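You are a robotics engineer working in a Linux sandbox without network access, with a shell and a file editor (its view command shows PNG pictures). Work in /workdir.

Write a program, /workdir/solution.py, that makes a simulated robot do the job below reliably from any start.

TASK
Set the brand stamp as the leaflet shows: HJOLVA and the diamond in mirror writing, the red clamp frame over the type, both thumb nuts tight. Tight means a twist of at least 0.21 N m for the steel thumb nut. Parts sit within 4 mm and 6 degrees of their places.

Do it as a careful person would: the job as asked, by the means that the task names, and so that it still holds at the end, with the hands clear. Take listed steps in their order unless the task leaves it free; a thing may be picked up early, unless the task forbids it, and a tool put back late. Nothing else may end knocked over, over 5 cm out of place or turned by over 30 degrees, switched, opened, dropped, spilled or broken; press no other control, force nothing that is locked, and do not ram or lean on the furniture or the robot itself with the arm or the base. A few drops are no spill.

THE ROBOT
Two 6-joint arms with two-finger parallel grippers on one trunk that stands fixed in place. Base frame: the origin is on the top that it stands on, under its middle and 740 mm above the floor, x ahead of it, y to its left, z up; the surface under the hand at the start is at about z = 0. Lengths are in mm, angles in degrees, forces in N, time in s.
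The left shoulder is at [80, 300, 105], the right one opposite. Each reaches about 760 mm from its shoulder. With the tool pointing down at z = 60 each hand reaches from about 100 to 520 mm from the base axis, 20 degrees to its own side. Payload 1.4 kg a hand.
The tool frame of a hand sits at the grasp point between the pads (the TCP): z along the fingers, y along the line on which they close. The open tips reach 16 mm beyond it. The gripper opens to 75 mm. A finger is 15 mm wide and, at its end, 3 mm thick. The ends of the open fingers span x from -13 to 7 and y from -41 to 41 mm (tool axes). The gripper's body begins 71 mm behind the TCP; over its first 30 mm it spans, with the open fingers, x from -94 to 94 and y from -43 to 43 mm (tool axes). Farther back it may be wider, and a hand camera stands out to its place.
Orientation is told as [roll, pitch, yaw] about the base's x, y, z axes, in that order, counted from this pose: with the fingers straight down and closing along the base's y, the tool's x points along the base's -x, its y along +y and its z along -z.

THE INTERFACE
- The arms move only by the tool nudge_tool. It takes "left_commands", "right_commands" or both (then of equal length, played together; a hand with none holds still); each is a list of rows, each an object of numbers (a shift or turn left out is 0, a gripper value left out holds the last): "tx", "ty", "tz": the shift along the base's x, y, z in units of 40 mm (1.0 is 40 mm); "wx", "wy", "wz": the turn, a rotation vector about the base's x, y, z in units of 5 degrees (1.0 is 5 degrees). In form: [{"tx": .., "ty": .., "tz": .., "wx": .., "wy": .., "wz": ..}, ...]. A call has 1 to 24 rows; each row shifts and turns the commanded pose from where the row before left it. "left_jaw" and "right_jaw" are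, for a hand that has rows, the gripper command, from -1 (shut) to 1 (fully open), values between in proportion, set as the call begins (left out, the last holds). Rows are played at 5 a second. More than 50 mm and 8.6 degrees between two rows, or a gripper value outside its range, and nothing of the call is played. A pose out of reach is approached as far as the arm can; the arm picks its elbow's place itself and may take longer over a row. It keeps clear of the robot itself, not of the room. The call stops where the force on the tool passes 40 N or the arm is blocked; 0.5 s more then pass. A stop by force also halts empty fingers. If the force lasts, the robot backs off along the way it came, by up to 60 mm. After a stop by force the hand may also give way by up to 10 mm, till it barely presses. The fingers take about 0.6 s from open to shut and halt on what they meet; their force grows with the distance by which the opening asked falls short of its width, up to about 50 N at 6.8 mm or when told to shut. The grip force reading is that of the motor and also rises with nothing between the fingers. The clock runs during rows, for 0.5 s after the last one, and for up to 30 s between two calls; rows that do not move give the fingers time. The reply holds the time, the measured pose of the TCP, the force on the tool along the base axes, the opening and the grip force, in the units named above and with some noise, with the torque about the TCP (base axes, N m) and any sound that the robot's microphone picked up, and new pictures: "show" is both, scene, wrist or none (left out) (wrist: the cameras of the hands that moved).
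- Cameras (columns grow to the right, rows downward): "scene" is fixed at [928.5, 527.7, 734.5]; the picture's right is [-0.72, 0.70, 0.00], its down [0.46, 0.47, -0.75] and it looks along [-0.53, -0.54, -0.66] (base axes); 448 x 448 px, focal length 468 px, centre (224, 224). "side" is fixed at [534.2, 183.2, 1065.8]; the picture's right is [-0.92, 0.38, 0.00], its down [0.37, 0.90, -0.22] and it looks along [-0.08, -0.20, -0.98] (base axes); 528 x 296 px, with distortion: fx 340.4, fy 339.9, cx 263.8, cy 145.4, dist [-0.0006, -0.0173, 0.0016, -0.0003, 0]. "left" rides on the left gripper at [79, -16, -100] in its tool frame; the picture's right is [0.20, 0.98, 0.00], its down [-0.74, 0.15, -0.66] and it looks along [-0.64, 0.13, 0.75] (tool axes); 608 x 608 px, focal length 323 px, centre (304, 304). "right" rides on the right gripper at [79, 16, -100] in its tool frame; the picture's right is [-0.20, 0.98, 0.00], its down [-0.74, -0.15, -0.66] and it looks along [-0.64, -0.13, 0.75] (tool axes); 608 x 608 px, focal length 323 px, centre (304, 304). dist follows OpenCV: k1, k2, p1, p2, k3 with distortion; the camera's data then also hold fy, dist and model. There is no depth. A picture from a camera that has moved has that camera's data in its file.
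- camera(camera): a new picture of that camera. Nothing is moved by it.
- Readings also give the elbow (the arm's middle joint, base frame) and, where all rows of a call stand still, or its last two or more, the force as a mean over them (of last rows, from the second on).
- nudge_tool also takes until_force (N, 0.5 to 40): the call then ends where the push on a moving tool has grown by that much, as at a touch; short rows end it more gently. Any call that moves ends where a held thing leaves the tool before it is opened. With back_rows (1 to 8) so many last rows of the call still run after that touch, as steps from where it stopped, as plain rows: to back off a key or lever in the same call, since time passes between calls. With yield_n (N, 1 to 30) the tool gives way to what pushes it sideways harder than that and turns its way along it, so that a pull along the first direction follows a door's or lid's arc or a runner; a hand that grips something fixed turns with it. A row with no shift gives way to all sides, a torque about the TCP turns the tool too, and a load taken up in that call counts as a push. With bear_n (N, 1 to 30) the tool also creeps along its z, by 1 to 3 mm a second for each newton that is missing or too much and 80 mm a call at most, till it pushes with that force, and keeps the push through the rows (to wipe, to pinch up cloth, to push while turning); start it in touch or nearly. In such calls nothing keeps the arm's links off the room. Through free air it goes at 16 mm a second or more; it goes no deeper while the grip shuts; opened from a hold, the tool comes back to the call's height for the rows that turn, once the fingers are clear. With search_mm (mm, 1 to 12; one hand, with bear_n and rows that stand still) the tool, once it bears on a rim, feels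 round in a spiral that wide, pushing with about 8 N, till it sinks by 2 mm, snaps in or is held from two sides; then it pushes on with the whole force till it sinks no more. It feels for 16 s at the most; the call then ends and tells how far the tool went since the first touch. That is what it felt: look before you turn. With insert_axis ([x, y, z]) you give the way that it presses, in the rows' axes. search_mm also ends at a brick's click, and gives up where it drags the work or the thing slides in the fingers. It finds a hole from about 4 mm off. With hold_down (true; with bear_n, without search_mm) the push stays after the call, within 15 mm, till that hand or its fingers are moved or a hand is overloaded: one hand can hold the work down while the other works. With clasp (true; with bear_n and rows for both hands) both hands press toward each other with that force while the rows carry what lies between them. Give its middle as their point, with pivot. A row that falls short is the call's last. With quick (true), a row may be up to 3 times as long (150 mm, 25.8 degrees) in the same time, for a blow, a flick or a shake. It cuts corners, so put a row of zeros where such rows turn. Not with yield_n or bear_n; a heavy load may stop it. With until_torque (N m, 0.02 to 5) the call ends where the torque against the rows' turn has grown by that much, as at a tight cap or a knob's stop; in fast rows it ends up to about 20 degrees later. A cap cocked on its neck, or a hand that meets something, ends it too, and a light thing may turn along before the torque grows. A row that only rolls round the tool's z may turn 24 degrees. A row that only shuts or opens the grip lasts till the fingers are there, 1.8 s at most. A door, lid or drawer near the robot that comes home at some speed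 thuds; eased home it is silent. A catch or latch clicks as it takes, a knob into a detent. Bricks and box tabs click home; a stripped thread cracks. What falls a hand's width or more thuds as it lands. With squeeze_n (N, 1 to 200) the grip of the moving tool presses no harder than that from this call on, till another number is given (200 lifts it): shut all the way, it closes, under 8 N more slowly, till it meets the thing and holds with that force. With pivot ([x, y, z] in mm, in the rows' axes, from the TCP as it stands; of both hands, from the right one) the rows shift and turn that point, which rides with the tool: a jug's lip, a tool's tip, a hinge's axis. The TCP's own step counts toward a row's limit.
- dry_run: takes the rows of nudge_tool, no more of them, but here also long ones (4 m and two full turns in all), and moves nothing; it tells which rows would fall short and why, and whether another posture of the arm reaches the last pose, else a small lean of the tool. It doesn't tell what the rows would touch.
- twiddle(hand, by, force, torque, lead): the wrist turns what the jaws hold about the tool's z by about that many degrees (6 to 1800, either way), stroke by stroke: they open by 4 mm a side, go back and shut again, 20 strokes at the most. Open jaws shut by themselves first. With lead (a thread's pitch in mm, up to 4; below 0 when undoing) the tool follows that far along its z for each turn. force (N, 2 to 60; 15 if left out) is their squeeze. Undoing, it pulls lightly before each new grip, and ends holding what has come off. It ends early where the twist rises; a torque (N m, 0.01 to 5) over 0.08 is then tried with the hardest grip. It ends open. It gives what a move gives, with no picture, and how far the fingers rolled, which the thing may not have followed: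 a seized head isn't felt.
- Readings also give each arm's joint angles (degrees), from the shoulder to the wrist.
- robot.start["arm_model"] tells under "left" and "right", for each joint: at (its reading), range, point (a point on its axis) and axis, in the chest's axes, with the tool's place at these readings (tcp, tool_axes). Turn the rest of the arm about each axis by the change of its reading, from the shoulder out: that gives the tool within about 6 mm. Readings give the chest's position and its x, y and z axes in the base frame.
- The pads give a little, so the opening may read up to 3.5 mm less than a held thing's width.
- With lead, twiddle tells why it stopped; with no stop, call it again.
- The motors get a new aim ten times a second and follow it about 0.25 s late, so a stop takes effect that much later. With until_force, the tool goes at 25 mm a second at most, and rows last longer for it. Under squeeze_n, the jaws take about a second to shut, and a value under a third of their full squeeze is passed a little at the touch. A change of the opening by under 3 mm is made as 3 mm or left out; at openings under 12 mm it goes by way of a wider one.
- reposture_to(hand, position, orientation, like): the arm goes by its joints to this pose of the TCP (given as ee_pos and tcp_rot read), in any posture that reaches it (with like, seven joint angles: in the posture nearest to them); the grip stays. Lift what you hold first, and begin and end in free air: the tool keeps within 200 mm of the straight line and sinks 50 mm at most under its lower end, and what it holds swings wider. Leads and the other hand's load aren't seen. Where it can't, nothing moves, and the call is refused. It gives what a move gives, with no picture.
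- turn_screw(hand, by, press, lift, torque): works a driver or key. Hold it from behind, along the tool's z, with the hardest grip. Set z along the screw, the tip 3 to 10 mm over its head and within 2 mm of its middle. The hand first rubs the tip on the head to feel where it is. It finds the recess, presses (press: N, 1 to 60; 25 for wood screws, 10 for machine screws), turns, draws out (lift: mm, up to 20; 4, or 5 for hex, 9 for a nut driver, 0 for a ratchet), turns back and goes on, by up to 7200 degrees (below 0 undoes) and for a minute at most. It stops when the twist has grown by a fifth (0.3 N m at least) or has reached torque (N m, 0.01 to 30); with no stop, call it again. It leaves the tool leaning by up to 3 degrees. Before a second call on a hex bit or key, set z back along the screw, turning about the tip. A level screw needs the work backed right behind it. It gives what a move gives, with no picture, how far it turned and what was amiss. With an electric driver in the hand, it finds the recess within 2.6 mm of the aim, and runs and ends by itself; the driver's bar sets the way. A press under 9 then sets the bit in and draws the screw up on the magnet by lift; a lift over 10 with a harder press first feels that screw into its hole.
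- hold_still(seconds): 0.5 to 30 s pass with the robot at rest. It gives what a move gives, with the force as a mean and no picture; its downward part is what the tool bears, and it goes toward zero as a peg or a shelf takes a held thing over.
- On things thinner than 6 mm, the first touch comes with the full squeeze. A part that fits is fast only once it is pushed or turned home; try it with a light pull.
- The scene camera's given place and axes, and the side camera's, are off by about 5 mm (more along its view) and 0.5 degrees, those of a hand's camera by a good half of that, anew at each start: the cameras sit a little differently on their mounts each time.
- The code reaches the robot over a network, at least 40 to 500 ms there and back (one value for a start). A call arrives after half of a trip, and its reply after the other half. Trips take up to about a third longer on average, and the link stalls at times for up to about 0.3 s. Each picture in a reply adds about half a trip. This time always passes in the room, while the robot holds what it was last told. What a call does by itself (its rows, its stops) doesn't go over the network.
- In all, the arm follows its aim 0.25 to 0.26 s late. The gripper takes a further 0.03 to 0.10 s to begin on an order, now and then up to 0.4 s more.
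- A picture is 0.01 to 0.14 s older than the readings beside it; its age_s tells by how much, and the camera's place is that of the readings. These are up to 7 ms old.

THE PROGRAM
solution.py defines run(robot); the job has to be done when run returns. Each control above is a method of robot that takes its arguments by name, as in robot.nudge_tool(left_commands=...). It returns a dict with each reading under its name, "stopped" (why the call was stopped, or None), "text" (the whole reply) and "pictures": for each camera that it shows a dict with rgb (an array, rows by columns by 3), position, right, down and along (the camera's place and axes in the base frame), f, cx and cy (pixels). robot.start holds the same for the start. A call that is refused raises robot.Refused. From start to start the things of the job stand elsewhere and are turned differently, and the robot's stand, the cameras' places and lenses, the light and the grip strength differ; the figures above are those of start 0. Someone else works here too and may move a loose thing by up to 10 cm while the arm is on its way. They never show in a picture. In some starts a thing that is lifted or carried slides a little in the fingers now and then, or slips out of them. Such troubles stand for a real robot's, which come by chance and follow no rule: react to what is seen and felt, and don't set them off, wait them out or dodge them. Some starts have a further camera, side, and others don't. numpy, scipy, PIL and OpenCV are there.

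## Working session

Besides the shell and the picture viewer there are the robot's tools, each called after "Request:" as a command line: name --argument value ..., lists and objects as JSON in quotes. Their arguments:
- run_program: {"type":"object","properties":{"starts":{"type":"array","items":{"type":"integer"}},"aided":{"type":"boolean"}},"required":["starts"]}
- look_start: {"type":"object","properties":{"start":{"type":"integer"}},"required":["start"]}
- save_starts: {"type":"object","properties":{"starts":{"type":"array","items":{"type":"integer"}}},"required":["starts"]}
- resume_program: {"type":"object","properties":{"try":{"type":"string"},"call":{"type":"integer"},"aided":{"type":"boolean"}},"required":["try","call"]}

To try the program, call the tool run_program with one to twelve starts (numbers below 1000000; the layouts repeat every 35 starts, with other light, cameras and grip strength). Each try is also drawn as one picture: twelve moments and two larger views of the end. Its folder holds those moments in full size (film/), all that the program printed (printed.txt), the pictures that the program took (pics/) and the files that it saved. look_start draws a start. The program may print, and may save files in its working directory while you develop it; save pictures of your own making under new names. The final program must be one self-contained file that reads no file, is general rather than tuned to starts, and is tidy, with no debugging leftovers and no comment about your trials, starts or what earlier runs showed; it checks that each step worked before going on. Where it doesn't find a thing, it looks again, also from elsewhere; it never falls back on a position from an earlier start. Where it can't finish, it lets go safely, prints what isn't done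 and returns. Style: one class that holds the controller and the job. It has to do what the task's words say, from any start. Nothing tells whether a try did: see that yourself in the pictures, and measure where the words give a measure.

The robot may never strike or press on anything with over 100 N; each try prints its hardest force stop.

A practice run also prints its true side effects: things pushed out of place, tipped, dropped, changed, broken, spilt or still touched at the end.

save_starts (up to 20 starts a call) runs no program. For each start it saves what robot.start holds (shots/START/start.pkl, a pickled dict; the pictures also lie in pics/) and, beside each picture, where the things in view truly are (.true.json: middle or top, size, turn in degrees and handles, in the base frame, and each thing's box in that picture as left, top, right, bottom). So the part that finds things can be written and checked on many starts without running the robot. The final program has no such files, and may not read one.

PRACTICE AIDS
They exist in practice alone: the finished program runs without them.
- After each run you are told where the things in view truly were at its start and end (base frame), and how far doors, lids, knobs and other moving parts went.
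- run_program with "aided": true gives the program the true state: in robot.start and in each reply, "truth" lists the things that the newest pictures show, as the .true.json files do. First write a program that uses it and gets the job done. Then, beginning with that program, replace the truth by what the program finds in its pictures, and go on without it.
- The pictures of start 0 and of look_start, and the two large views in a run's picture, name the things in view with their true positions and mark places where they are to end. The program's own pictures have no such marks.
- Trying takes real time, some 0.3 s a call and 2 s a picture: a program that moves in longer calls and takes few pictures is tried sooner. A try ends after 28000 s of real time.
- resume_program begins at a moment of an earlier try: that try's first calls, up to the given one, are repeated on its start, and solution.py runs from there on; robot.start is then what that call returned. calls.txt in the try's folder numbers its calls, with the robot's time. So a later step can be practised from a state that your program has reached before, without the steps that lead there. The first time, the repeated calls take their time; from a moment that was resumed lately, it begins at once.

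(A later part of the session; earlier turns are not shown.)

```bash
cd /workdir && cat src/e_room.py src/g_dbg.py
```

```text
# ---------------------------------------------------------------- keeping clear of things
POLE, POLE_RADIUS, POLE_FOOT = np.array([-10, 0]), 32, (56, 70)          # the trunk's mast and its foot
PLATE = np.array([36, 100, 40])                                          # half sizes of the plate under an arm
LEAFLET_HALF, LEAFLET_FRONT, LEAFLET_TOP, LEAFLET_LEAN = 211, 99, 265, 30

# Balls (x, y, z, radius) that fill the hand and the arm's links.
FINGER = np.array([(x, r, z, r) for z, r, xs in [
    (13.5, 2.5, (-4, 4.5)), (5, 3, (-12, -4, 4)), (-5, 4, (-21, -9, 3)), (-18, 6, (-33, -15, 2)),
    (-34, 9, (-48, -24, 0)), (-55, 14, (-80, -55, -28, -4))] for x in xs])
PALM = np.array([(x, y, -78, 18) for x in (-80, -44, -8) for y in (-29, 0, 29)] + [(-44, 0, z, 35) for z in (-108, -140, -172)]
                + [(15, -4, -118, 15), (48, -10, -118, 15), (87, -17, -110, 26)], float)
LINK_BALLS = {1: np.array([(0, 0, z, 48.) for z in (70, 135, 200)]),
              2: np.array([(0, 0, 0, 52.), (45, 0, 55, 42), (110, 0, 60, 42), (180, 0, 60, 42)]),
              3: np.array([(0, 0, 0, 45.), (30, 0, 45, 42), (74, 0, 58, 46)])}

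Room = namedtuple("Room", "boxes leaflet balls floor")


def placed(pose, balls):
    points = app(pose, balls[:, :3])
    return np.concatenate([points, np.broadcast_to(balls[:, 3:], points.shape[:-1] + (1,))], -1)


def hand_balls(side, opening):
    finger = FINGER + [0, opening / 2, 0, 0]
    return np.vstack([finger, finger * [1, -1, 1, 1], PALM * [1, SIDE[side], 1, 1]])


def part_balls(name):
    """Balls that fill a part, in its own frame."""
    middle, half = SHAPE[name].middle, SHAPE[name].half
    radius = min(half.min(), 8)
    counts = np.ceil((half - radius) / 9).astype(int) + 1
    points = grid(*[np.linspace(m - h + radius, m + h - radius, n) for m, h, n in zip(middle, half, counts)])
    return np.c_[points, np.full(len(points), radius)]


def arm_balls(side, q, calibration, hand):
    foot = foot_error(side, calibration)
    frames = [foot @ f for f in links(side, q + calibration[:6])]
    return np.concatenate([placed(frames[k], balls) for k, balls in LINK_BALLS.items()] + [placed(frames[-1] @ TOOL, hand)], -2)


def solids(name, pose, margin):
    """The boxes (world to box, half sizes) that a part fills."""
    if name == "chase":
        boxes = [(0, 0, RIM / 2, 142, 38, RIM / 2)] + [(x, 0, STUD_TOP / 2, 4, 4, STUD_TOP / 2) for x in (-STUD, STUD)]
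    elif name in WIDTH:
        boxes = [(0, 0, 4, WIDTH[name] / 2, FOOT, 4), (0, 0, 17.5, WIDTH[name] / 2, 13, 17.5)]
    else:
        boxes = [(*SHAPE[name].middle, *SHAPE[name].half)]
    return [(inv(pose @ shift(*box[:3])), np.array(box[3:]) + margin) for box in boxes]


def box_distance(points, half):
    over = np.abs(points) - half
    return norm(np.maximum(over, 0)) + np.minimum(over.max(-1), 0)


def leaflet_distance(leaflet, points):
    """The distance to the leaflet on its stand, or to the wall behind it."""
    x, y, z = np.moveaxis(app(inv(leaflet), points), -1, 0)
    lean = np.radians(LEAFLET_LEAN)
    face = z * np.sin(lean) - (y + LEAFLET_FRONT) * np.cos(lean)
    past = np.maximum(np.maximum(face, z - LEAFLET_TOP), y - LEAFLET_FRONT)
    beside = np.abs(x) - LEAFLET_HALF
    sheet = np.where((past > 0) & (beside > 0), np.hypot(past, beside), np.maximum(past, beside))
    return np.minimum(sheet, LEAFLET_FRONT + 10 - y)


def clearance(balls, room):
    """The least gap between each set of balls and the room, up to 40 mm."""
    points, radius = balls[..., :3], balls[..., 3]
    mast = norm(points[..., :2] - POLE)
    gap = np.minimum(mast - POLE_RADIUS, np.maximum(mast - POLE_FOOT[0], points[..., 2] - POLE_FOOT[1])) - 10
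    gap = np.minimum(gap, points[..., 2] - room.floor + 8 * (radius < 5))
    off = np.abs(points) - [0, 300, 0]
    off[..., 0] = points[..., 0] - 60
    foot = np.minimum(np.maximum(norm(off[..., :2]) - 52, points[..., 2] - 180), box_distance(off, PLATE) - 6)
    gap = np.where(radius < 40, np.minimum(gap, foot), gap)
    if room.leaflet is not None:
        gap = np.minimum(gap, leaflet_distance(room.leaflet, points) - 12)
    low = points[..., 2] - radius < 90
    for back, half in room.boxes:
        gap[low] = np.minimum(gap[low], box_distance(app(back, points[low]), half))
    if room.balls is not None:
        square = (points ** 2).sum(-1)[..., None] - 2 * points @ room.balls[:, :3].T + (room.balls[:, :3] ** 2).sum(1)
        gap = np.minimum(gap, (np.sqrt(np.maximum(square, 0)) - room.balls[:, 3]).min(-1) - 25)
    return np.minimum((gap - radius).min(-1), 40)


def own_clearance(side, q, hand):
    """The gap between a hand and the upper arm that carries it."""
    frames = links(side, q)
    x, y, z, radius = np.moveaxis(placed(inv(frames[1]) @ frames[-1] @ TOOL, hand), -1, 0)
    return (np.sqrt(x * x + y * y + np.minimum(z, 0) ** 2) - radius).min(-1) - 50


def path_clearance(side, a, b, calibration, hand, room):
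    count = int(np.abs((b - a) * [1, 1, 1, .6, .5, .4]).max() / 1.5) + 2
    return clearance(arm_balls(side, np.linspace(a, b, count), calibration, hand), room).min()


def route(side, start, goal, calibration, hand, room):
    """Joint waypoints of a clear way from start to goal, or None."""
    needed = min(12, clearance(arm_balls(side, np.array([start, goal]), calibration, hand), room).min() - 1.5)

    def clear(a, b):
        return path_clearance(side, a, b, calibration, hand, room) >= needed

    if clear(start, goal):
        return [goal]
    random = np.random.default_rng(0)
    mix = random.uniform(-.15, 1.15, (600, 6))
    mix[:, 1:4] = mix[:, 1:2]
    vias = start + mix * (goal - start) + random.normal(size=(600, 6)) * [22, 0, 0, 0, 6, 10] * random.integers(0, 2, (600, 1))
    tools = forward(side, vias)
    back = unit(tools[:, :2, 3] - [60, 300 * SIDE[side]]) * -random.uniform(-30, 170, (600, 1))
    vias = inverse(side, shift(*back.T, random.uniform(5, 110, 600)) @ tools @ turn(1, -random.uniform(0, 25, 600)))
    vias = vias[leeway(vias) > 3]
    vias = vias[clearance(arm_balls(side, vias, calibration, hand), room) > 15]
    leaving, arriving = [], []
    for via in vias[np.argsort(norm(vias - start) + norm(vias - goal))[:120]]:
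        leaves, arrives = clear(start, via), clear(via, goal)
        if leaves and arrives:
            return [via, goal]
        leaving, arriving = leaving + [via] * int(leaves), arriving + [via] * int(arrives)
    return next(([a, b, goal] for a in leaving[:12] for b in arriving[:12] if clear(a, b)), None)


# ---------------------------------------------------------------- ways to hold a part and to look at the table
HOVER, PAD = 62, 11                                      # the fingers touch a part PAD beyond the tool's origin
LOOKOUT, PARKED = np.array([0, -27, 108, 53, 0, 0.]), np.array([0, -21, 110, 75, 0, 0.])
LEANS, SKEWS = (-40, -30, -20, -10, 0, 10, 20, 30, 38, 45, 50), (0, -13, 13, -25, 25)

Grip = namedtuple("Grip", "tool width skew cost")        # tables with one row for each way to hold a part


def grip_pose(name, around, lean, offset=0, lift=0):
    """The tool in a part's frame, its fingertips reaching down to just above the foot."""
    angle = np.radians(lean)
    height = (15 if name in WIDTH else 1.5) + lift + 5 * np.cos(angle) + 7 * np.abs(np.sin(angle))
    return turn(2, around) @ shift(offset, 0, height) @ DOWN @ turn(1, -np.asarray(lean)) @ shift(z=-PAD)


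def grips_of(name, pose):
    """All ways to hold a part that lies so. Skewed, raised, endwise and one-rail grips serve where nothing else reaches."""
    if name in WIDTH:
        around, lean, offset, skew, lift = np.vstack([grid((0, 90, 180, 270), LEANS, (-3, 0, 3), SKEWS, [0]),
                                                      grid((0, 90, 180, 270), LEANS, [0], [0], [7]),
                                                      grid((0, 90, 180, 270), (45, 50, 55), (0, -4, -8), SKEWS, [7])]).T
        width = np.where(around % 180 == 0, 26, WIDTH[name])
    elif name == "frame":
        around, lean, offset = grid((0, 180), LEANS[:-1], (0, -25, 25, -50, 50, -85, 85, -108, 108, -122, 122)).T
        tools, cost = grip_pose(name, around, lean, offset), (lean / 22) ** 2 + np.abs(offset) / 10
        i = np.abs(offset) < 30
        return Grip(np.vstack([tools, shift(y=RAIL) @ tools[i], shift(y=-RAIL) @ tools[i]]), np.r_[54 + 0 * cost, [13.4] * 2 * i.sum()],
                    np.zeros(len(cost) + 2 * i.sum()), np.r_[cost, cost[i] + 20, cost[i] + 20])
    else:
        around, lean, offset, skew, lift = grid(np.arange(0, 360, 20), LEANS[:-1], [0], [0], [0]).T
        width = np.full(len(lean), 28)
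    cost = (lean / 22) ** 2 + np.abs(offset) / 10 + np.abs(skew) / 2 + 2 * lift
    if pose[2, 2] > (.7 if name in NUTS else .95):
        return Grip(grip_pose(name, around, lean, offset, lift), width, skew, cost)
    up, middle = (pose @ turn(2, around))[:, 2, :3], SHAPE[name].middle[2]
    level = shift(z=waist(name)) @ turn(1, np.degrees(np.arctan2(up[:, 0], up[:, 2])))
    ends = np.abs(up[:, 1]) > .97
    level[ends], width[ends] = shift(z=middle) @ turn(0, -90 * np.sign(up[ends, 1])), 2 * middle
    offset = np.where(ends & (offset == -3), -8, offset)
    tools = turn(2, around) @ level @ shift(z=-waist(name)) @ grip_pose(name, 0, lean, offset, lift)
    if name in WIDTH:
        x, _, z, radius = np.moveaxis(placed(tools, FINGER), -1, 0)
        cost += 3 * (around % 180 == 0) * ((np.abs(x) - radius < WIDTH[name] / 2) & (np.abs(z - 4) - radius < 4)).any(-1)
    return Grip(tools, width, skew, cost + ((pose @ tools)[:, 2, 1] / .2) ** 4)


def skewed(name, pose, degrees):
    """A part's pose after it has turned on the table about its waist."""
    point = app(pose, (0, 0, waist(name)))
    return shift(*point) @ turn(2, degrees) @ shift(*-point) @ pose


def endwise(tools):
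    """For each way to hold a part, whether the fingers press on its bottom and its top."""
    return np.abs(tools[..., 2, 1]) > .8


def lean_of(tool):
    return np.degrees(np.arctan2(-tool[..., 2, 0], -tool[..., 2, 2]))


def by_its_end(tools):
    """For each way to hold the frame, whether it is so far off its middle that the frame droops."""
    return np.abs(tools[..., 0, 3] + PAD * tools[..., 0, 2]) > 70


def tipped(in_hand, degrees):
    """A held part's pose after it has turned between the fingertips."""
    return shift(z=PAD) @ turn(1, degrees) @ shift(z=-PAD) @ in_hand


def levelled(name, in_hand):
    """A frame that has tipped in the fingers is pushed back by the table, where the hand cannot lean far enough."""
    lean = lean_of(inv(in_hand))
    return tipped(in_hand, np.clip(lean, -40, 45) - lean) if name == "frame" else in_hand


def righting_cost(tools):
    """For each way to hold a part: how far from upright it still is when the hand leans as far as it can."""
    lean = lean_of(tools)
    tilt = np.abs(lean - np.clip(lean, -36, 44))
    return np.where(endwise(tools), 40, np.where(tilt < 22, (tilt / 9) ** 2, 15 + 15 * (tilt > 110)))


def tipping_effort(side, name, tools):
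    """For each way to hold a nut, what it costs to stand it on its rim so, and its pose with the other face for its top."""
    tilt = 90 - np.maximum(44 - lean_of(tools), 36 + lean_of(tools))
    return np.where(tilt < 10, 0., np.inf), np.broadcast_to(OVER, tools.shape)


def ways_down(name, in_hand):
    """Ways to set a held part down, as (cost, its pose when let go, its pose at rest). It drops onto the nearest face."""
    tool, ways = inv(in_hand), []
    if name == "frame" or -40 < lean_of(tool) < 50 and not endwise(tool):
        return [(0, np.eye(4), np.eye(4))]
    if name in WIDTH:
        turns = np.array([(0, 0, 0), (BACK_TILT, 0, 0), (-BACK_TILT, 0, 0), (0, 90, 0), (0, -90, 0), (180, 0, 0)])
    else:
        turns = np.outer([0, 90, -90, 180], unit(tool[:3, int(not endwise(tool))] * [1, 1, 0]))
    for quarters, rest in zip(np.round(norm(turns) / 90), twist(np.c_[0 * turns, turns])):
        axis, wanted = (rest @ tool)[:3, 1], lean_of(rest @ tool)
        for tilt in {wanted - np.clip(wanted, *limits) for limits in ((-36, 44), (-28, 34))}:
            if abs(axis[2]) < .6 and abs(tilt) < (23 if name in WIDTH else 14 if quarters == 1 else 42):
                ways.append((15 * quarters + (tilt / 9) ** 2, *lying(name, twist(np.outer([tilt, 0], [0, 0, 0, *axis])) @ rest)))
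    return ways


def above(tool, height=HOVER):
    """The pose from which the fingers come down on a grip."""
    way = [0, 0, 1] - .7 * tool[..., :3, 2] * [1, 1, 0]
    return pose_of(tool[..., :3, :3], tool[..., :3, 3] + height * way)


def overhang(name, tool):
    """How far the fingers stand out over a type's side toward its neighbour."""
    x, _, z, radius = np.moveaxis(placed(tool, FINGER), -1, 0)
    return np.maximum(np.where(z - radius < FACE, radius - x, 0).max(-1) - WIDTH[name] / 2, 0)


def viewpoints(side):
    swing, radius, height, pitch, roll = grid(np.arange(-45, 106, 15), np.arange(160, 530, 72), (145, 215),
                                              (-25, -10, 10, 28, 45), np.arange(-105, 106, 35)).T
    q = inverse(side, planar(60, 300 * SIDE[side], -SIDE[side] * swing) @ shift(radius, 0, height) @ turn(1, -pitch) @ turn(2, roll) @ DOWN)
    return q[leeway(q) > 4]


def sight(cameras, points, free):
    """From 0 to 1, how well each camera shows a thing at each point."""
    seen = app(inv(cameras), points)
    distance = norm(seen)
    steep = (cameras[..., 2, 3, None] - points[:, 2]) / distance
    return inside(free, project(seen)) * (seen[..., 2] > 60) * ramp(steep, .45, .65) * ramp(-distance, -560, -280)


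def well_inside(free):
    """From 0 to 1, how far each pixel lies from the rim of what the camera sees."""
    return ramp(cv2.distanceTransform(np.pad(np.uint8(free), 1), cv2.DIST_L2, 3)[1:-1, 1:-1], 15, 70)


import pickle
np.set_printoptions(precision=1,suppress=True,linewidth=170)
_log=open('log.txt','w',buffering=1)
def _say(self,*a): print('%4.0f'%self.reply['t'],*a,file=_log)
Typesetter.say=_say
def _keep(self):
    self.n=getattr(self,'n',0)+1;v=self.view
    for t in self.reply.get('truth',[]): self.__dict__.setdefault('tr',{})[t['name']+(str([round(c/40) for c in t['centre'][:2]]) if 'nut' in t['name'] else '')]=t
    pickle.dump(dict(t=self.reply['t'],side=v.side,joints=v.joints,free=np.packbits(v.free),cal=self.calibration,held=self.held,in_hand=self.in_hand,seated=self.seated,poses={n:self.pose(n) for n in self.spot},leaflet=self.leaflet,truth=self.reply.get('truth'),width=self.opening(v.side)),open('v%03d.pkl'%self.n,'wb'))
Typesetter.keep=_keep
def _audit(self):
    self.say('MAP',{n:self.spots[i].round(1).tolist() for n,i in self.spot.items()})
    for s in SIDE: self.say('CAL',s,self.calibration[s].round(2).tolist())
    self.say('SD',np.sqrt(np.diag(self.covariance))[:34].round(2).tolist())
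Typesetter.audit=_audit
class _Rec:
    def __init__(s,r,j): s._r=r;s._j=j;s.n=0;s.Refused=r.Refused;s.start=r.start
    def __getattr__(s,k):
        def call(**kw):
            s.n+=1;r=getattr(s._r,k)(**kw)
            for l in r['text'].splitlines():
                if any(w in l.lower() for w in ('sound','heard','microphone','thud','click','crack')): print('%4.0f'%r.get('t',0),'SOUND',l[:150],file=_log)
            return r
        return call
_init=Typesetter.__init__
def _init2(self,robot): _init(self,_Rec(robot,self))
Typesetter.__init__=_init2
def _checkpoint(self,name):
    self.say('CHECKPOINT',self.robot.n,name)
    pickle.dump({k:([tuple(s) for s in v] if k=='sightings' else v) for k,v in self.__dict__.items() if k not in('robot','reply','view','tr')},open('c%04d.pkl'%self.robot.n,'wb'))
Typesetter.checkpoint=_checkpoint
_play=Typesetter.play;_jl=open('joints.txt','w',buffering=1)
def _play2(self,side,aims,opening=None,show='none',**o):
    import sys
    _play(self,side,aims,opening,show,**o)
    print(repr((sys._getframe(1).f_code.co_name,sys._getframe(2).f_code.co_name,round(self.reply['t'],1),side,len(aims),self.held,*[np.round(a,3).tolist() for a in (self.aim[side],self.reading(side),self.goal[side],self.joints(side))])),file=_jl)
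Typesetter.play=_play2
```

```bash
cd /workdir && sed -n 1,380p src/f_job.py
```

```text
# ---------------------------------------------------------------- the job
LOOSE = ["chase", *WIDTH, "frame", *NUTS]
RELEASE = {"frame": 68, **dict.fromkeys(NUTS, 37)}       # the opening that lets a fitted part go
TWIST, LEAST_TWIST = .43, .34                            # N m aimed at, and enough if the pads slip; the readings are rough
DRAG_STEP = 20
Sighting = namedtuple("Sighting", "side joints pose weight spot quality")


class Typesetter:
    """Drives both arms, keeps a map of the parts and sets the stamp. A step that fails raises RuntimeError."""

    def __init__(self, robot):
        self.robot, self.reply = robot, robot.start
        self.calibration = {side: CALIBRATION.copy() for side in SIDE}
        self.aim, self.goal, self.trail, self.first = {}, {}, {}, {}
        self.parking, self.working = {}, None
        self.held, self.in_hand = None, None      # the part in the working hand, and its pose in the tool's frame
        self.spots, self.guesses = [], []         # every place (x, y, yaw) where a part has been seen standing
        self.spot = {}                            # for each part on the table, which of these it stands at
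        self.seated = {}                          # for each part in the stamp, its pose on the chase
        self.astray = {}                          # for each part that neither stands nor sits right, its pose
        self.last_at, self.glimpsed = {}, {}      # where parts that are off the map were last, and where they seemed to be
        self.confirmed = None                     # the part that a look from a good viewpoint has just found in its place
        self.hand_checked = False                 # whether the newest picture has shown how the held part sits
        self.regrip = False                       # whether the held part has to be stood on the table and taken anew
        self.in_doubt = False                     # whether the parts in the stamp have to be looked over
        self.misses = dict.fromkeys(LOOSE, 0)     # how often fitting each part has failed
        self.lane = []                            # boxes round the room that has to stay free for the next move
        self.relays, self.stud = dict.fromkeys(LOOSE, 0), {}
        self.sightings, self.covariance = [], np.diag(np.tile(CALIBRATION_SD, 2) ** 2)
        self.leaflet, self.surveyed, self.snapshots, self.view = None, False, [], None
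        self.tight, self.upturned = set(), set()
        self.target, self.failures = None, []     # the arm and tool pose last aimed for, and those that went wrong

    # ------------------------------------------------------------ moving an arm
    def reading(self, side):
        rotation = Rotation.from_euler("xyz", self.reply[side + "_tcp_rot"], degrees=True).as_matrix()
        return inverse(side, pose_of(rotation @ DOWN[:3, :3], self.reply[side + "_ee_pos"]))

    def joints(self, side):
        q = self.reading(side)
        return q + BEND * own_weight(side, q) - PLAY * np.tanh((self.aim.get(side, q) - q) / .3)

    def tool(self, side):
        return true_tool(side, self.joints(side), self.calibration[side])

    def mount(self, side):
        return true_mount(side, self.calibration[side])

    def joints_for(self, side, tool):
        return inverse(side, inv(foot_error(side, self.calibration[side])) @ tool) - self.calibration[side][:6]

    def opening(self, side):
        return self.reply[side + "_width"]

    def restate_aim(self, side):
        """Gives the motors their aim outright, as rows only shift it and their small errors add up."""
        tool = forward(side, self.aim[side])
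        angles = Rotation.from_matrix(tool[:3, :3] @ DOWN[:3, :3].T).as_euler("xyz", degrees=True)
        with suppress(self.robot.Refused):
            self.reply = self.robot.reposture_to(hand=side, position=tool[:3, 3].tolist(), orientation=angles.tolist(),
                                                 like=list(self.reply[side + "_joint angles"]))

    def take_over(self, side):
        """Makes the pose where the arm stands its aim."""
        q = self.reading(side)
        self.goal[side], self.trail[side] = self.joints(side), np.zeros(6)
        self.aim[side] = np.clip(q - DROOP * own_weight(side, q), LOW + 1, HIGH - 1)
        self.restate_aim(side)

    def play(self, side, aims, opening=None, show="none", **options):
        """Sends the motors through a list of joint aims."""
        aims = np.vstack([self.aim[side], aims])
        tools = forward(side, aims)
        steps = untwist(inv(tools[:-1]) @ tools[1:])
        counts = np.maximum(norm(steps[:, :3]) / 45, norm(steps[:, 3:]) / 8.2).astype(int) + 1
        aims = np.vstack([aims[0]] + [np.linspace(a, b, n + 1)[1:] for a, b, n in zip(aims, aims[1:], counts)])
        rows = rows_through(forward(side, aims))
        if opening is not None:
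            options[side + "_jaw"] = float(np.clip(opening / 37.5 - 1, -1, 1))
        for i in range(0, len(rows), 24):
            options[side + "_commands"] = rows[i:i + 24]
            self.reply = self.robot.nudge_tool(show=show if i + 24 >= len(rows) else "none", **options)
            self.aim[side] = aims[min(i + 24, len(rows))]
            if reason := self.reply["stopped"]:
                self.take_over(side)
                raise RuntimeError(f"the {side} arm was stopped: {reason}")

    def wait(self, side, rows=1, **options):
        self.play(side, [self.aim[side]] * rows, **options)

    def aim_for(self, side, q, trail, force=(0, 0, 0)):
        """The aim that brings the joints to q against gravity and friction, and pushes with a force."""
        weight = own_weight(side, q)
        load = 1.7 * (self.held is not None and self.held not in NUTS)
        return (q - (BEND + DROOP) * weight + trail * (FRICTION + PLAY + FRICTION_BY_LOAD * np.abs(weight))
                + aim_for_force(side, q, np.add(force, [0, 0, load])))

    def glide(self, side, path, force=(0, 0, 0), **options):
        if leeway(path).min() < -2:
            raise RuntimeError(f"the {side} arm does not reach that far")
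        trails = []
        for step in np.diff(np.vstack([self.goal[side], path]), axis=0):
            self.trail[side] = np.clip(self.trail[side] + step / .15, -1, 1)
            trails.append(self.trail[side])
        aims = self.aim_for(side, path, np.array(trails), force)
        self.goal[side] = path[-1]
        self.play(side, np.vstack([aims, aims[-1]]), **options)

    def line(self, side, tool, step=7., **options):
        start = true_tool(side, self.goal[side], self.calibration[side])
        way = untwist(inv(start) @ tool)
        count = int(max(norm(way[:3]), 3 * norm(way[3:])) / step) + 1
        self.glide(side, self.joints_for(side, between(start, tool, count)), **options)

    def push(self, side, force):
        self.glide(side, self.goal[side][None], force=force)

    def swing(self, side, waypoints, **options):
        path = [self.goal[side][None]]
        for q in waypoints:
            start = path[-1][-1]
            tools = forward(side, np.linspace(start, q, 21))
            steps = untwist(inv(tools[:-1]) @ tools[1:]) * 20
            t = np.linspace(0, 1, int(max(norm(steps[:, :3]).max() / 30, norm(steps[:, 3:]).max() / 6)) + 3)[1:, None]
            path.append(start + (t - .3 * np.sin(2 * np.pi * t) / (2 * np.pi)) * (q - start))
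        self.glide(side, np.vstack(path[1:]), **options)
        if np.abs(self.joints(side) - self.goal[side]).max() > 6:
            self.take_over(side)
            raise RuntimeError(f"the {side} arm did not arrive")

    def settle(self, side, tolerance=.8, tries=7):
        """Creeps against the joints' friction until the tool is where it should be."""
        for _ in range(tries):
            wanted, tool = true_tool(side, self.goal[side], self.calibration[side]), self.tool(side)
            miss = (tool - wanted)[:3, 3] * [1, 1, .5]
            if norm(miss) < tolerance and norm(untwist(tool @ inv(wanted))[3:]) < tolerance:
                return
            error = self.goal[side] - self.joints(side)
            way, off = np.sign(error), np.abs(error) > [.08, .2, .2, .15, .2, .3]
            expected = self.aim_for(side, self.goal[side], way)
            further = way * np.maximum(way * self.aim[side] + np.clip(.7 * np.abs(error), .12, 3), way * expected - .4)
            aim = np.where(way == np.sign(self.aim[side] - self.reading(side)), further, expected - .15 * way)
            self.trail[side] = np.where(off, way, self.trail[side])
            self.play(side, [np.where(off, aim, self.aim[side])] * 3)

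    def wiggle(self, side, sideways, down, axes=np.eye(2, 3)):
        """Pushes down and, in turn, toward all sides."""
        aim = self.aim_for(side, self.goal[side], self.trail[side] * [0, 1, 1, 0, 0, 0], [0, 0, -down])
        circle = sideways * np.array(arc(0, 0, 1, 1, 0, 720, 22)) @ axes
        self.play(side, [aim + aim_for_force(side, self.goal[side], force) for force in circle] + [aim])

    # ------------------------------------------------------------ finding a way
    def sag(self):
        """How far the held part's free end may hang lower than its pose says."""
        return 70 * (self.held == "frame" and by_its_end(inv(self.in_hand)))

    def balls(self, side, opening):
        balls = [hand_balls(side, opening)]
        if self.held and side == self.working:
            part = part_balls(self.held)
            droop = np.abs(part[:, :1] - inv(self.in_hand)[0, 3]) / (2 * FRAME_END) * [0, 0, 1, 0]
            balls += [placed(self.in_hand, part - sag * droop) for sag in {0, self.sag()}]
        return np.vstack(balls)

    def raised(self, side, tool, height):
        """A tool pose that much higher: straight above it, or drawn back as far as the arm needs to reach it."""
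        back = unit([60, 300 * SIDE[side]] - tool[:2, 3]) * height
        ways = shift(*np.outer(back, [0, .3, .6, .9, 1.2]), height) @ tool
        return ways[np.minimum(leeway(self.joints_for(side, ways)), 2).argmax()]

    def other_arm(self, side):
        other = next(s for s in SIDE if s != side)
        balls = arm_balls(other, self.parking.get(other, self.goal[other]), self.calibration[other], hand_balls(other, 14))
        return np.vstack([balls, *[(60, 300 * SIDE[other], z, 55) for z in (20, 90)]])

    def room(self, side, without=(), slack=0):
        boxes = [box for name in [*self.spot, *self.seated, *self.astray] if name not in without
                 for box in solids(name, self.pose(name), (0 if name == "chase" or name in self.seated else 3) - slack)]
        return Room(boxes, self.leaflet, self.other_arm(side), 0 if self.surveyed else 45)

    def travel(self, side, goal, opening=None):
        if leeway(goal) < -2:
            raise RuntimeError(f"the {side} arm does not reach that far")
        if self.working not in (None, side):
            self.park()
        self.working = side
        hand = self.balls(side, max(opening or 0, self.opening(side)))
        waypoints = route(side, self.goal[side], goal, self.calibration[side], hand, self.room(side))
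        if waypoints is None:
            raise RuntimeError(f"there is no clear way for the {side} arm")
        self.swing(side, waypoints, opening=opening)
        self.restate_aim(side)

    def approach(self, side, tool, height=HOVER, opening=None):
        """Takes the hand to a pose above a tool pose, and makes sure that the robot lets it go down from there."""
        self.target = side, tool
        self.travel(side, self.joints_for(side, self.raised(side, above(tool, height), self.sag())), opening)
        aims = [self.aim[side], self.aim_for(side, self.joints_for(side, tool), 0)]
        if "body" in self.robot.dry_run(**{side + "_commands": rows_through(forward(side, aims))})["text"]:
            raise RuntimeError(f"the {side} hand would come too close to the robot")

    def park(self):
        if self.working:
            self.travel(self.working, self.parking[self.working], 14)
        self.working = None

    def strain(self, side, tools):
        """How awkward it is for an arm to come down to each tool pose; infinite out of reach."""
        q = self.joints_for(side, np.stack([tools, above(tools)]))
        room = leeway(q).min(0)
        return np.where(room > 3, 20 / np.maximum(room, 1) + (np.nan_to_num(q[0, ..., 4]) / 35) ** 2, np.inf)

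    def effort(self, side, tools, opening, room):
        """The strain, with a cost for tight room on top."""
        cost, opening = self.strain(side, tools), np.broadcast_to(opening, len(tools))
        for arm, failed in self.failures:
            apart = untwist(inv(failed) @ tools)
            cost += 5 * (arm == side) * ((norm(apart[:, :3]) < 30) & (norm(apart[:, 3:]) < 26))
        for width in np.unique(opening):
            i = np.nonzero(np.isfinite(cost) & (opening == width))[0]
            for height in (0, 20, HOVER):
                q, hand = self.joints_for(side, above(tools[i], height)), hand_balls(side, width)
                gap = np.minimum(clearance(arm_balls(side, q, self.calibration[side], hand), room), own_clearance(side, q, hand))
                cost[i] += np.where(gap > 0, np.maximum(8 - gap, 0) / 6, np.inf)
                i = i[gap > 0]
        return cost

    # ------------------------------------------------------------ the map
    def pose(self, name):
        if name in self.seated:
            return self.pose("chase") @ self.seated[name]
        return self.astray[name] if name in self.astray else planar(*self.spots[self.spot[name]])

    def forget(self, name):
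        """Takes a part off the map. The chase, which others rest on, keeps a place that has yet to be confirmed."""
        pose = self.pose(name)
        self.last_at[name] = pose[:2, 3]
        for places in (self.spot, self.seated, self.astray, self.glimpsed):
            places.pop(name, None)
        if name == "chase":
            self.enter(name, pose)

    def enter(self, name, pose):
        """Gives a part a new place on the table, where no other part can stand."""
        for other in list(self.spot):
            if other not in BARS and name not in BARS and norm((self.pose(other) - pose)[:2, 3]) < 17:
                self.forget(other)
        self.astray.pop(name, None)
        self.spot[name] = len(self.spots)
        self.spots.append(np.array([pose[0, 3], pose[1, 3], yaw_of(pose)]))
        self.guesses.append(self.spots[-1])

    def misfits(self, sightings, state):
        calibration, spots = dict(zip(SIDE, state[:34].reshape(2, -1))), state[34:].reshape(-1, 3)
        sides, q, seen, weights, spot, _ = (np.array(column) for column in zip(*sightings))
        for side in set(sides):
            i = sides == side
            seen[i] = true_tool(side, q[i], calibration[side]) @ true_mount(side, calibration[side]) @ seen[i]
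        return (weights @ untwist(inv(seen) @ planar(*spots[spot].T))[..., None])[..., 0]

    def linearise(self, sightings, state):
        misfits = self.misfits(sightings, state)
        slopes = np.zeros(misfits.shape + state.shape)
        starts = [np.array([17 * (s.side == "right") for s in sightings]), np.array([34 + 3 * s.spot for s in sightings])]
        for start, size in zip(starts, (17, 3)):
            for k in range(size):
                step = np.zeros_like(state)
                step[start + k] = .01
                slopes[np.arange(len(start)), :, start + k] = (self.misfits(sightings, state + step) - misfits) / .01
        return misfits, slopes

    def state(self):
        return np.concatenate([*self.calibration.values(), *self.spots])

    def solve(self):
        """Adjusts both arms' calibration and all places to all sightings."""
        state, expected = self.state(), np.concatenate([CALIBRATION, CALIBRATION, *self.guesses])
        prior = 1 / np.r_[CALIBRATION_SD, CALIBRATION_SD, [40, 40, 15] * len(self.spots)] ** 2
        for _ in range(3):
            misfits, slopes = self.linearise(self.sightings, state)
            trust = np.minimum(1, 3 / norm(misfits))[:, None]
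            slopes, misfits = (slopes * trust[..., None] ** .5).reshape(-1, len(state)), (misfits * trust ** .5).ravel()
            info, pull = slopes.T @ slopes + np.diag(prior), slopes.T @ misfits + prior * (state - expected)
            for k, (side, (q, position)) in enumerate(self.first.items()):
                own = slice(17 * k, 17 * k + 17)
                miss = np.array([true_tool(side, q, c)[:3, 3] - position for c in state[own] + .01 * np.eye(18, 17, -1)])
                slope = (miss[1:] - miss[0]) / .01
                info[own, own] += slope @ slope.T
                pull[own] += slope @ miss[0]
            self.covariance = np.linalg.inv(info)
            state = state - self.covariance @ pull
        self.calibration, self.spots = dict(zip(SIDE, state[:34].reshape(2, -1))), list(state[34:].reshape(-1, 3))

    def sighting(self, name, fit):
        return Sighting(self.view.side, self.view.joints, fit.pose, fit_weight(fit, SHAPE[name]), self.spot.get(name), fit.quality)

    def surprise(self, name, fit):
        """How badly a fit agrees with the place where the part was: about 6 if it is still there."""
        if name not in self.spot:
            return np.inf
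        misfit, slope = (a[0] for a in self.linearise([self.sighting(name, fit)], self.state()))
        covariance = np.diag(np.tile([9., 9, 4], len(self.spots) + 12)[2:])
        covariance[:len(self.covariance), :len(self.covariance)] = self.covariance
        return misfit @ np.linalg.solve(slope @ covariance @ slope.T + np.eye(6), misfit)

    def qualities(self, name):
        """How good each sighting of a part at its place on the map has been."""
        return [sighting.quality for sighting in self.sightings if sighting.spot == self.spot.get(name)]

    def best_quality(self, name):
        return max(self.qualities(name), default=0)

    def note(self, name, fit):
        """Enters a part that was seen on the table. Returns False if the fit is too poor to overrule the map."""
        surprise, pose = self.surprise(name, fit), self.camera() @ fit.pose
        self.say("  saw", name, "q %.2f n %d s %.0f" % (fit.quality, fit.count, surprise), untwist(pose) if surprise > 70 else "")  #dbg
        if surprise > 70:
            moved = norm((pose - self.pose(name))[:2, 3]) if name in self.spot else np.inf
            distant = norm(app(fit.pose, SHAPE[name].middle)) > 280 and fit.quality < self.best_quality(name) + .05
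            if self.best_quality(name) and moved < (25 if distant else 10 if name == "chase" and self.seated else 0):
                return True
            whole = name not in BARS or agreement(self.view, SHAPE[name], fit.pose, self.scene(name))[0] > .4
            if fit.quality * whole < min(self.best_quality(name), .91 if name == "chase" else .87):
                return False
            if self.surveyed and name == "frame" and (pose[2, 3] > 6 or pose[2, 2] < .995):
                self.spot.pop(name, None)
                self.astray[name] = pose
                return True
            self.enter(name, pose)
        self.sightings.append(self.sighting(name, fit))
        return True

    # ------------------------------------------------------------ looking
    def camera(self):
        return true_tool(self.view.side, self.view.joints, self.calibration[self.view.side]) @ self.mount(self.view.side)

    def scene(self, name):
        """The parts that may hide this one in the newest picture, or lie behind it."""
        back = inv(self.camera())
        names = [*self.seated, *self.astray, "chase"] if "chase" in self.spot else []
        names += [other for other in WIDTH if other in self.spot and name in NUTS]
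        held = [(SHAPE[self.held], inv(self.mount(self.view.side)) @ self.in_hand)] if self.held not in (None, name) else []
        return [(SHAPE[other], back @ self.pose(other)) for other in names if other != name] + held

    def measure(self, name, poses, spread, reaches=(8, 5, 3, 2.5), known=False):
        """The best fit of a part from some poses in the room, if the newest picture bears it out."""
        others = self.scene(name)
        fit = best_fit(self.view, SHAPE[name], [inv(self.camera()) @ pose for pose in poses], spread, others, reaches)
        if fit is None:
            return None
        quality, count, colour = (.77, 17, .45) if name in WIDTH else (.8, 17, .85) if name in NUTS else (.75, 40, .7)
        if (known or name not in NUTS) and fit.quality > .85 and fit.count > 2 * count:
            colour /= 2
        if known and name in BARS:
            quality, count = (.65 - .2 * (name == self.held), 0) if fit.count > 85 else (quality, 20)
        elif name == self.held:
            count = 12
        sharp = fit.quality > quality + .1 * (fit.count < 32) and fit.count >= count
        if sharp and agreement(self.view, SHAPE[name], fit.pose, others)[1] > colour:
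            return fit
        self.say("  no", name, "q %.2f n %d" % (fit.quality, fit.count), np.array(agreement(self.view, SHAPE[name], fit.pose, others))) if fit.quality > .6 else None  #dbg
        return None

    def snap(self, side):
        self.wait(side, show="wrist")
        rgb, camera = self.reply["pictures"][side]["rgb"], self.tool(side) @ self.mount(side)
        free = beside_hand(self.mount(side), self.opening(side)) & beside_balls(camera, self.other_arm(side))
        if not self.surveyed:
            self.snapshots.append((side, self.joints(side), rgb, free))
        if self.leaflet is not None:
            free = free & beside_leaflet(camera, self.leaflet)
        self.view = View(side, self.joints(side), balanced(rgb, camera, free), free)
        self.keep()  #dbg

    def same_way_round(self, name, pose):
        turned = name in EITHER_WAY_ROUND and name in self.spot and self.pose(name)[:2, 0] @ pose[:2, 0] < 0
        return pose @ turn(2, 180 * turned)

    def look(self, side, expected=None):
```

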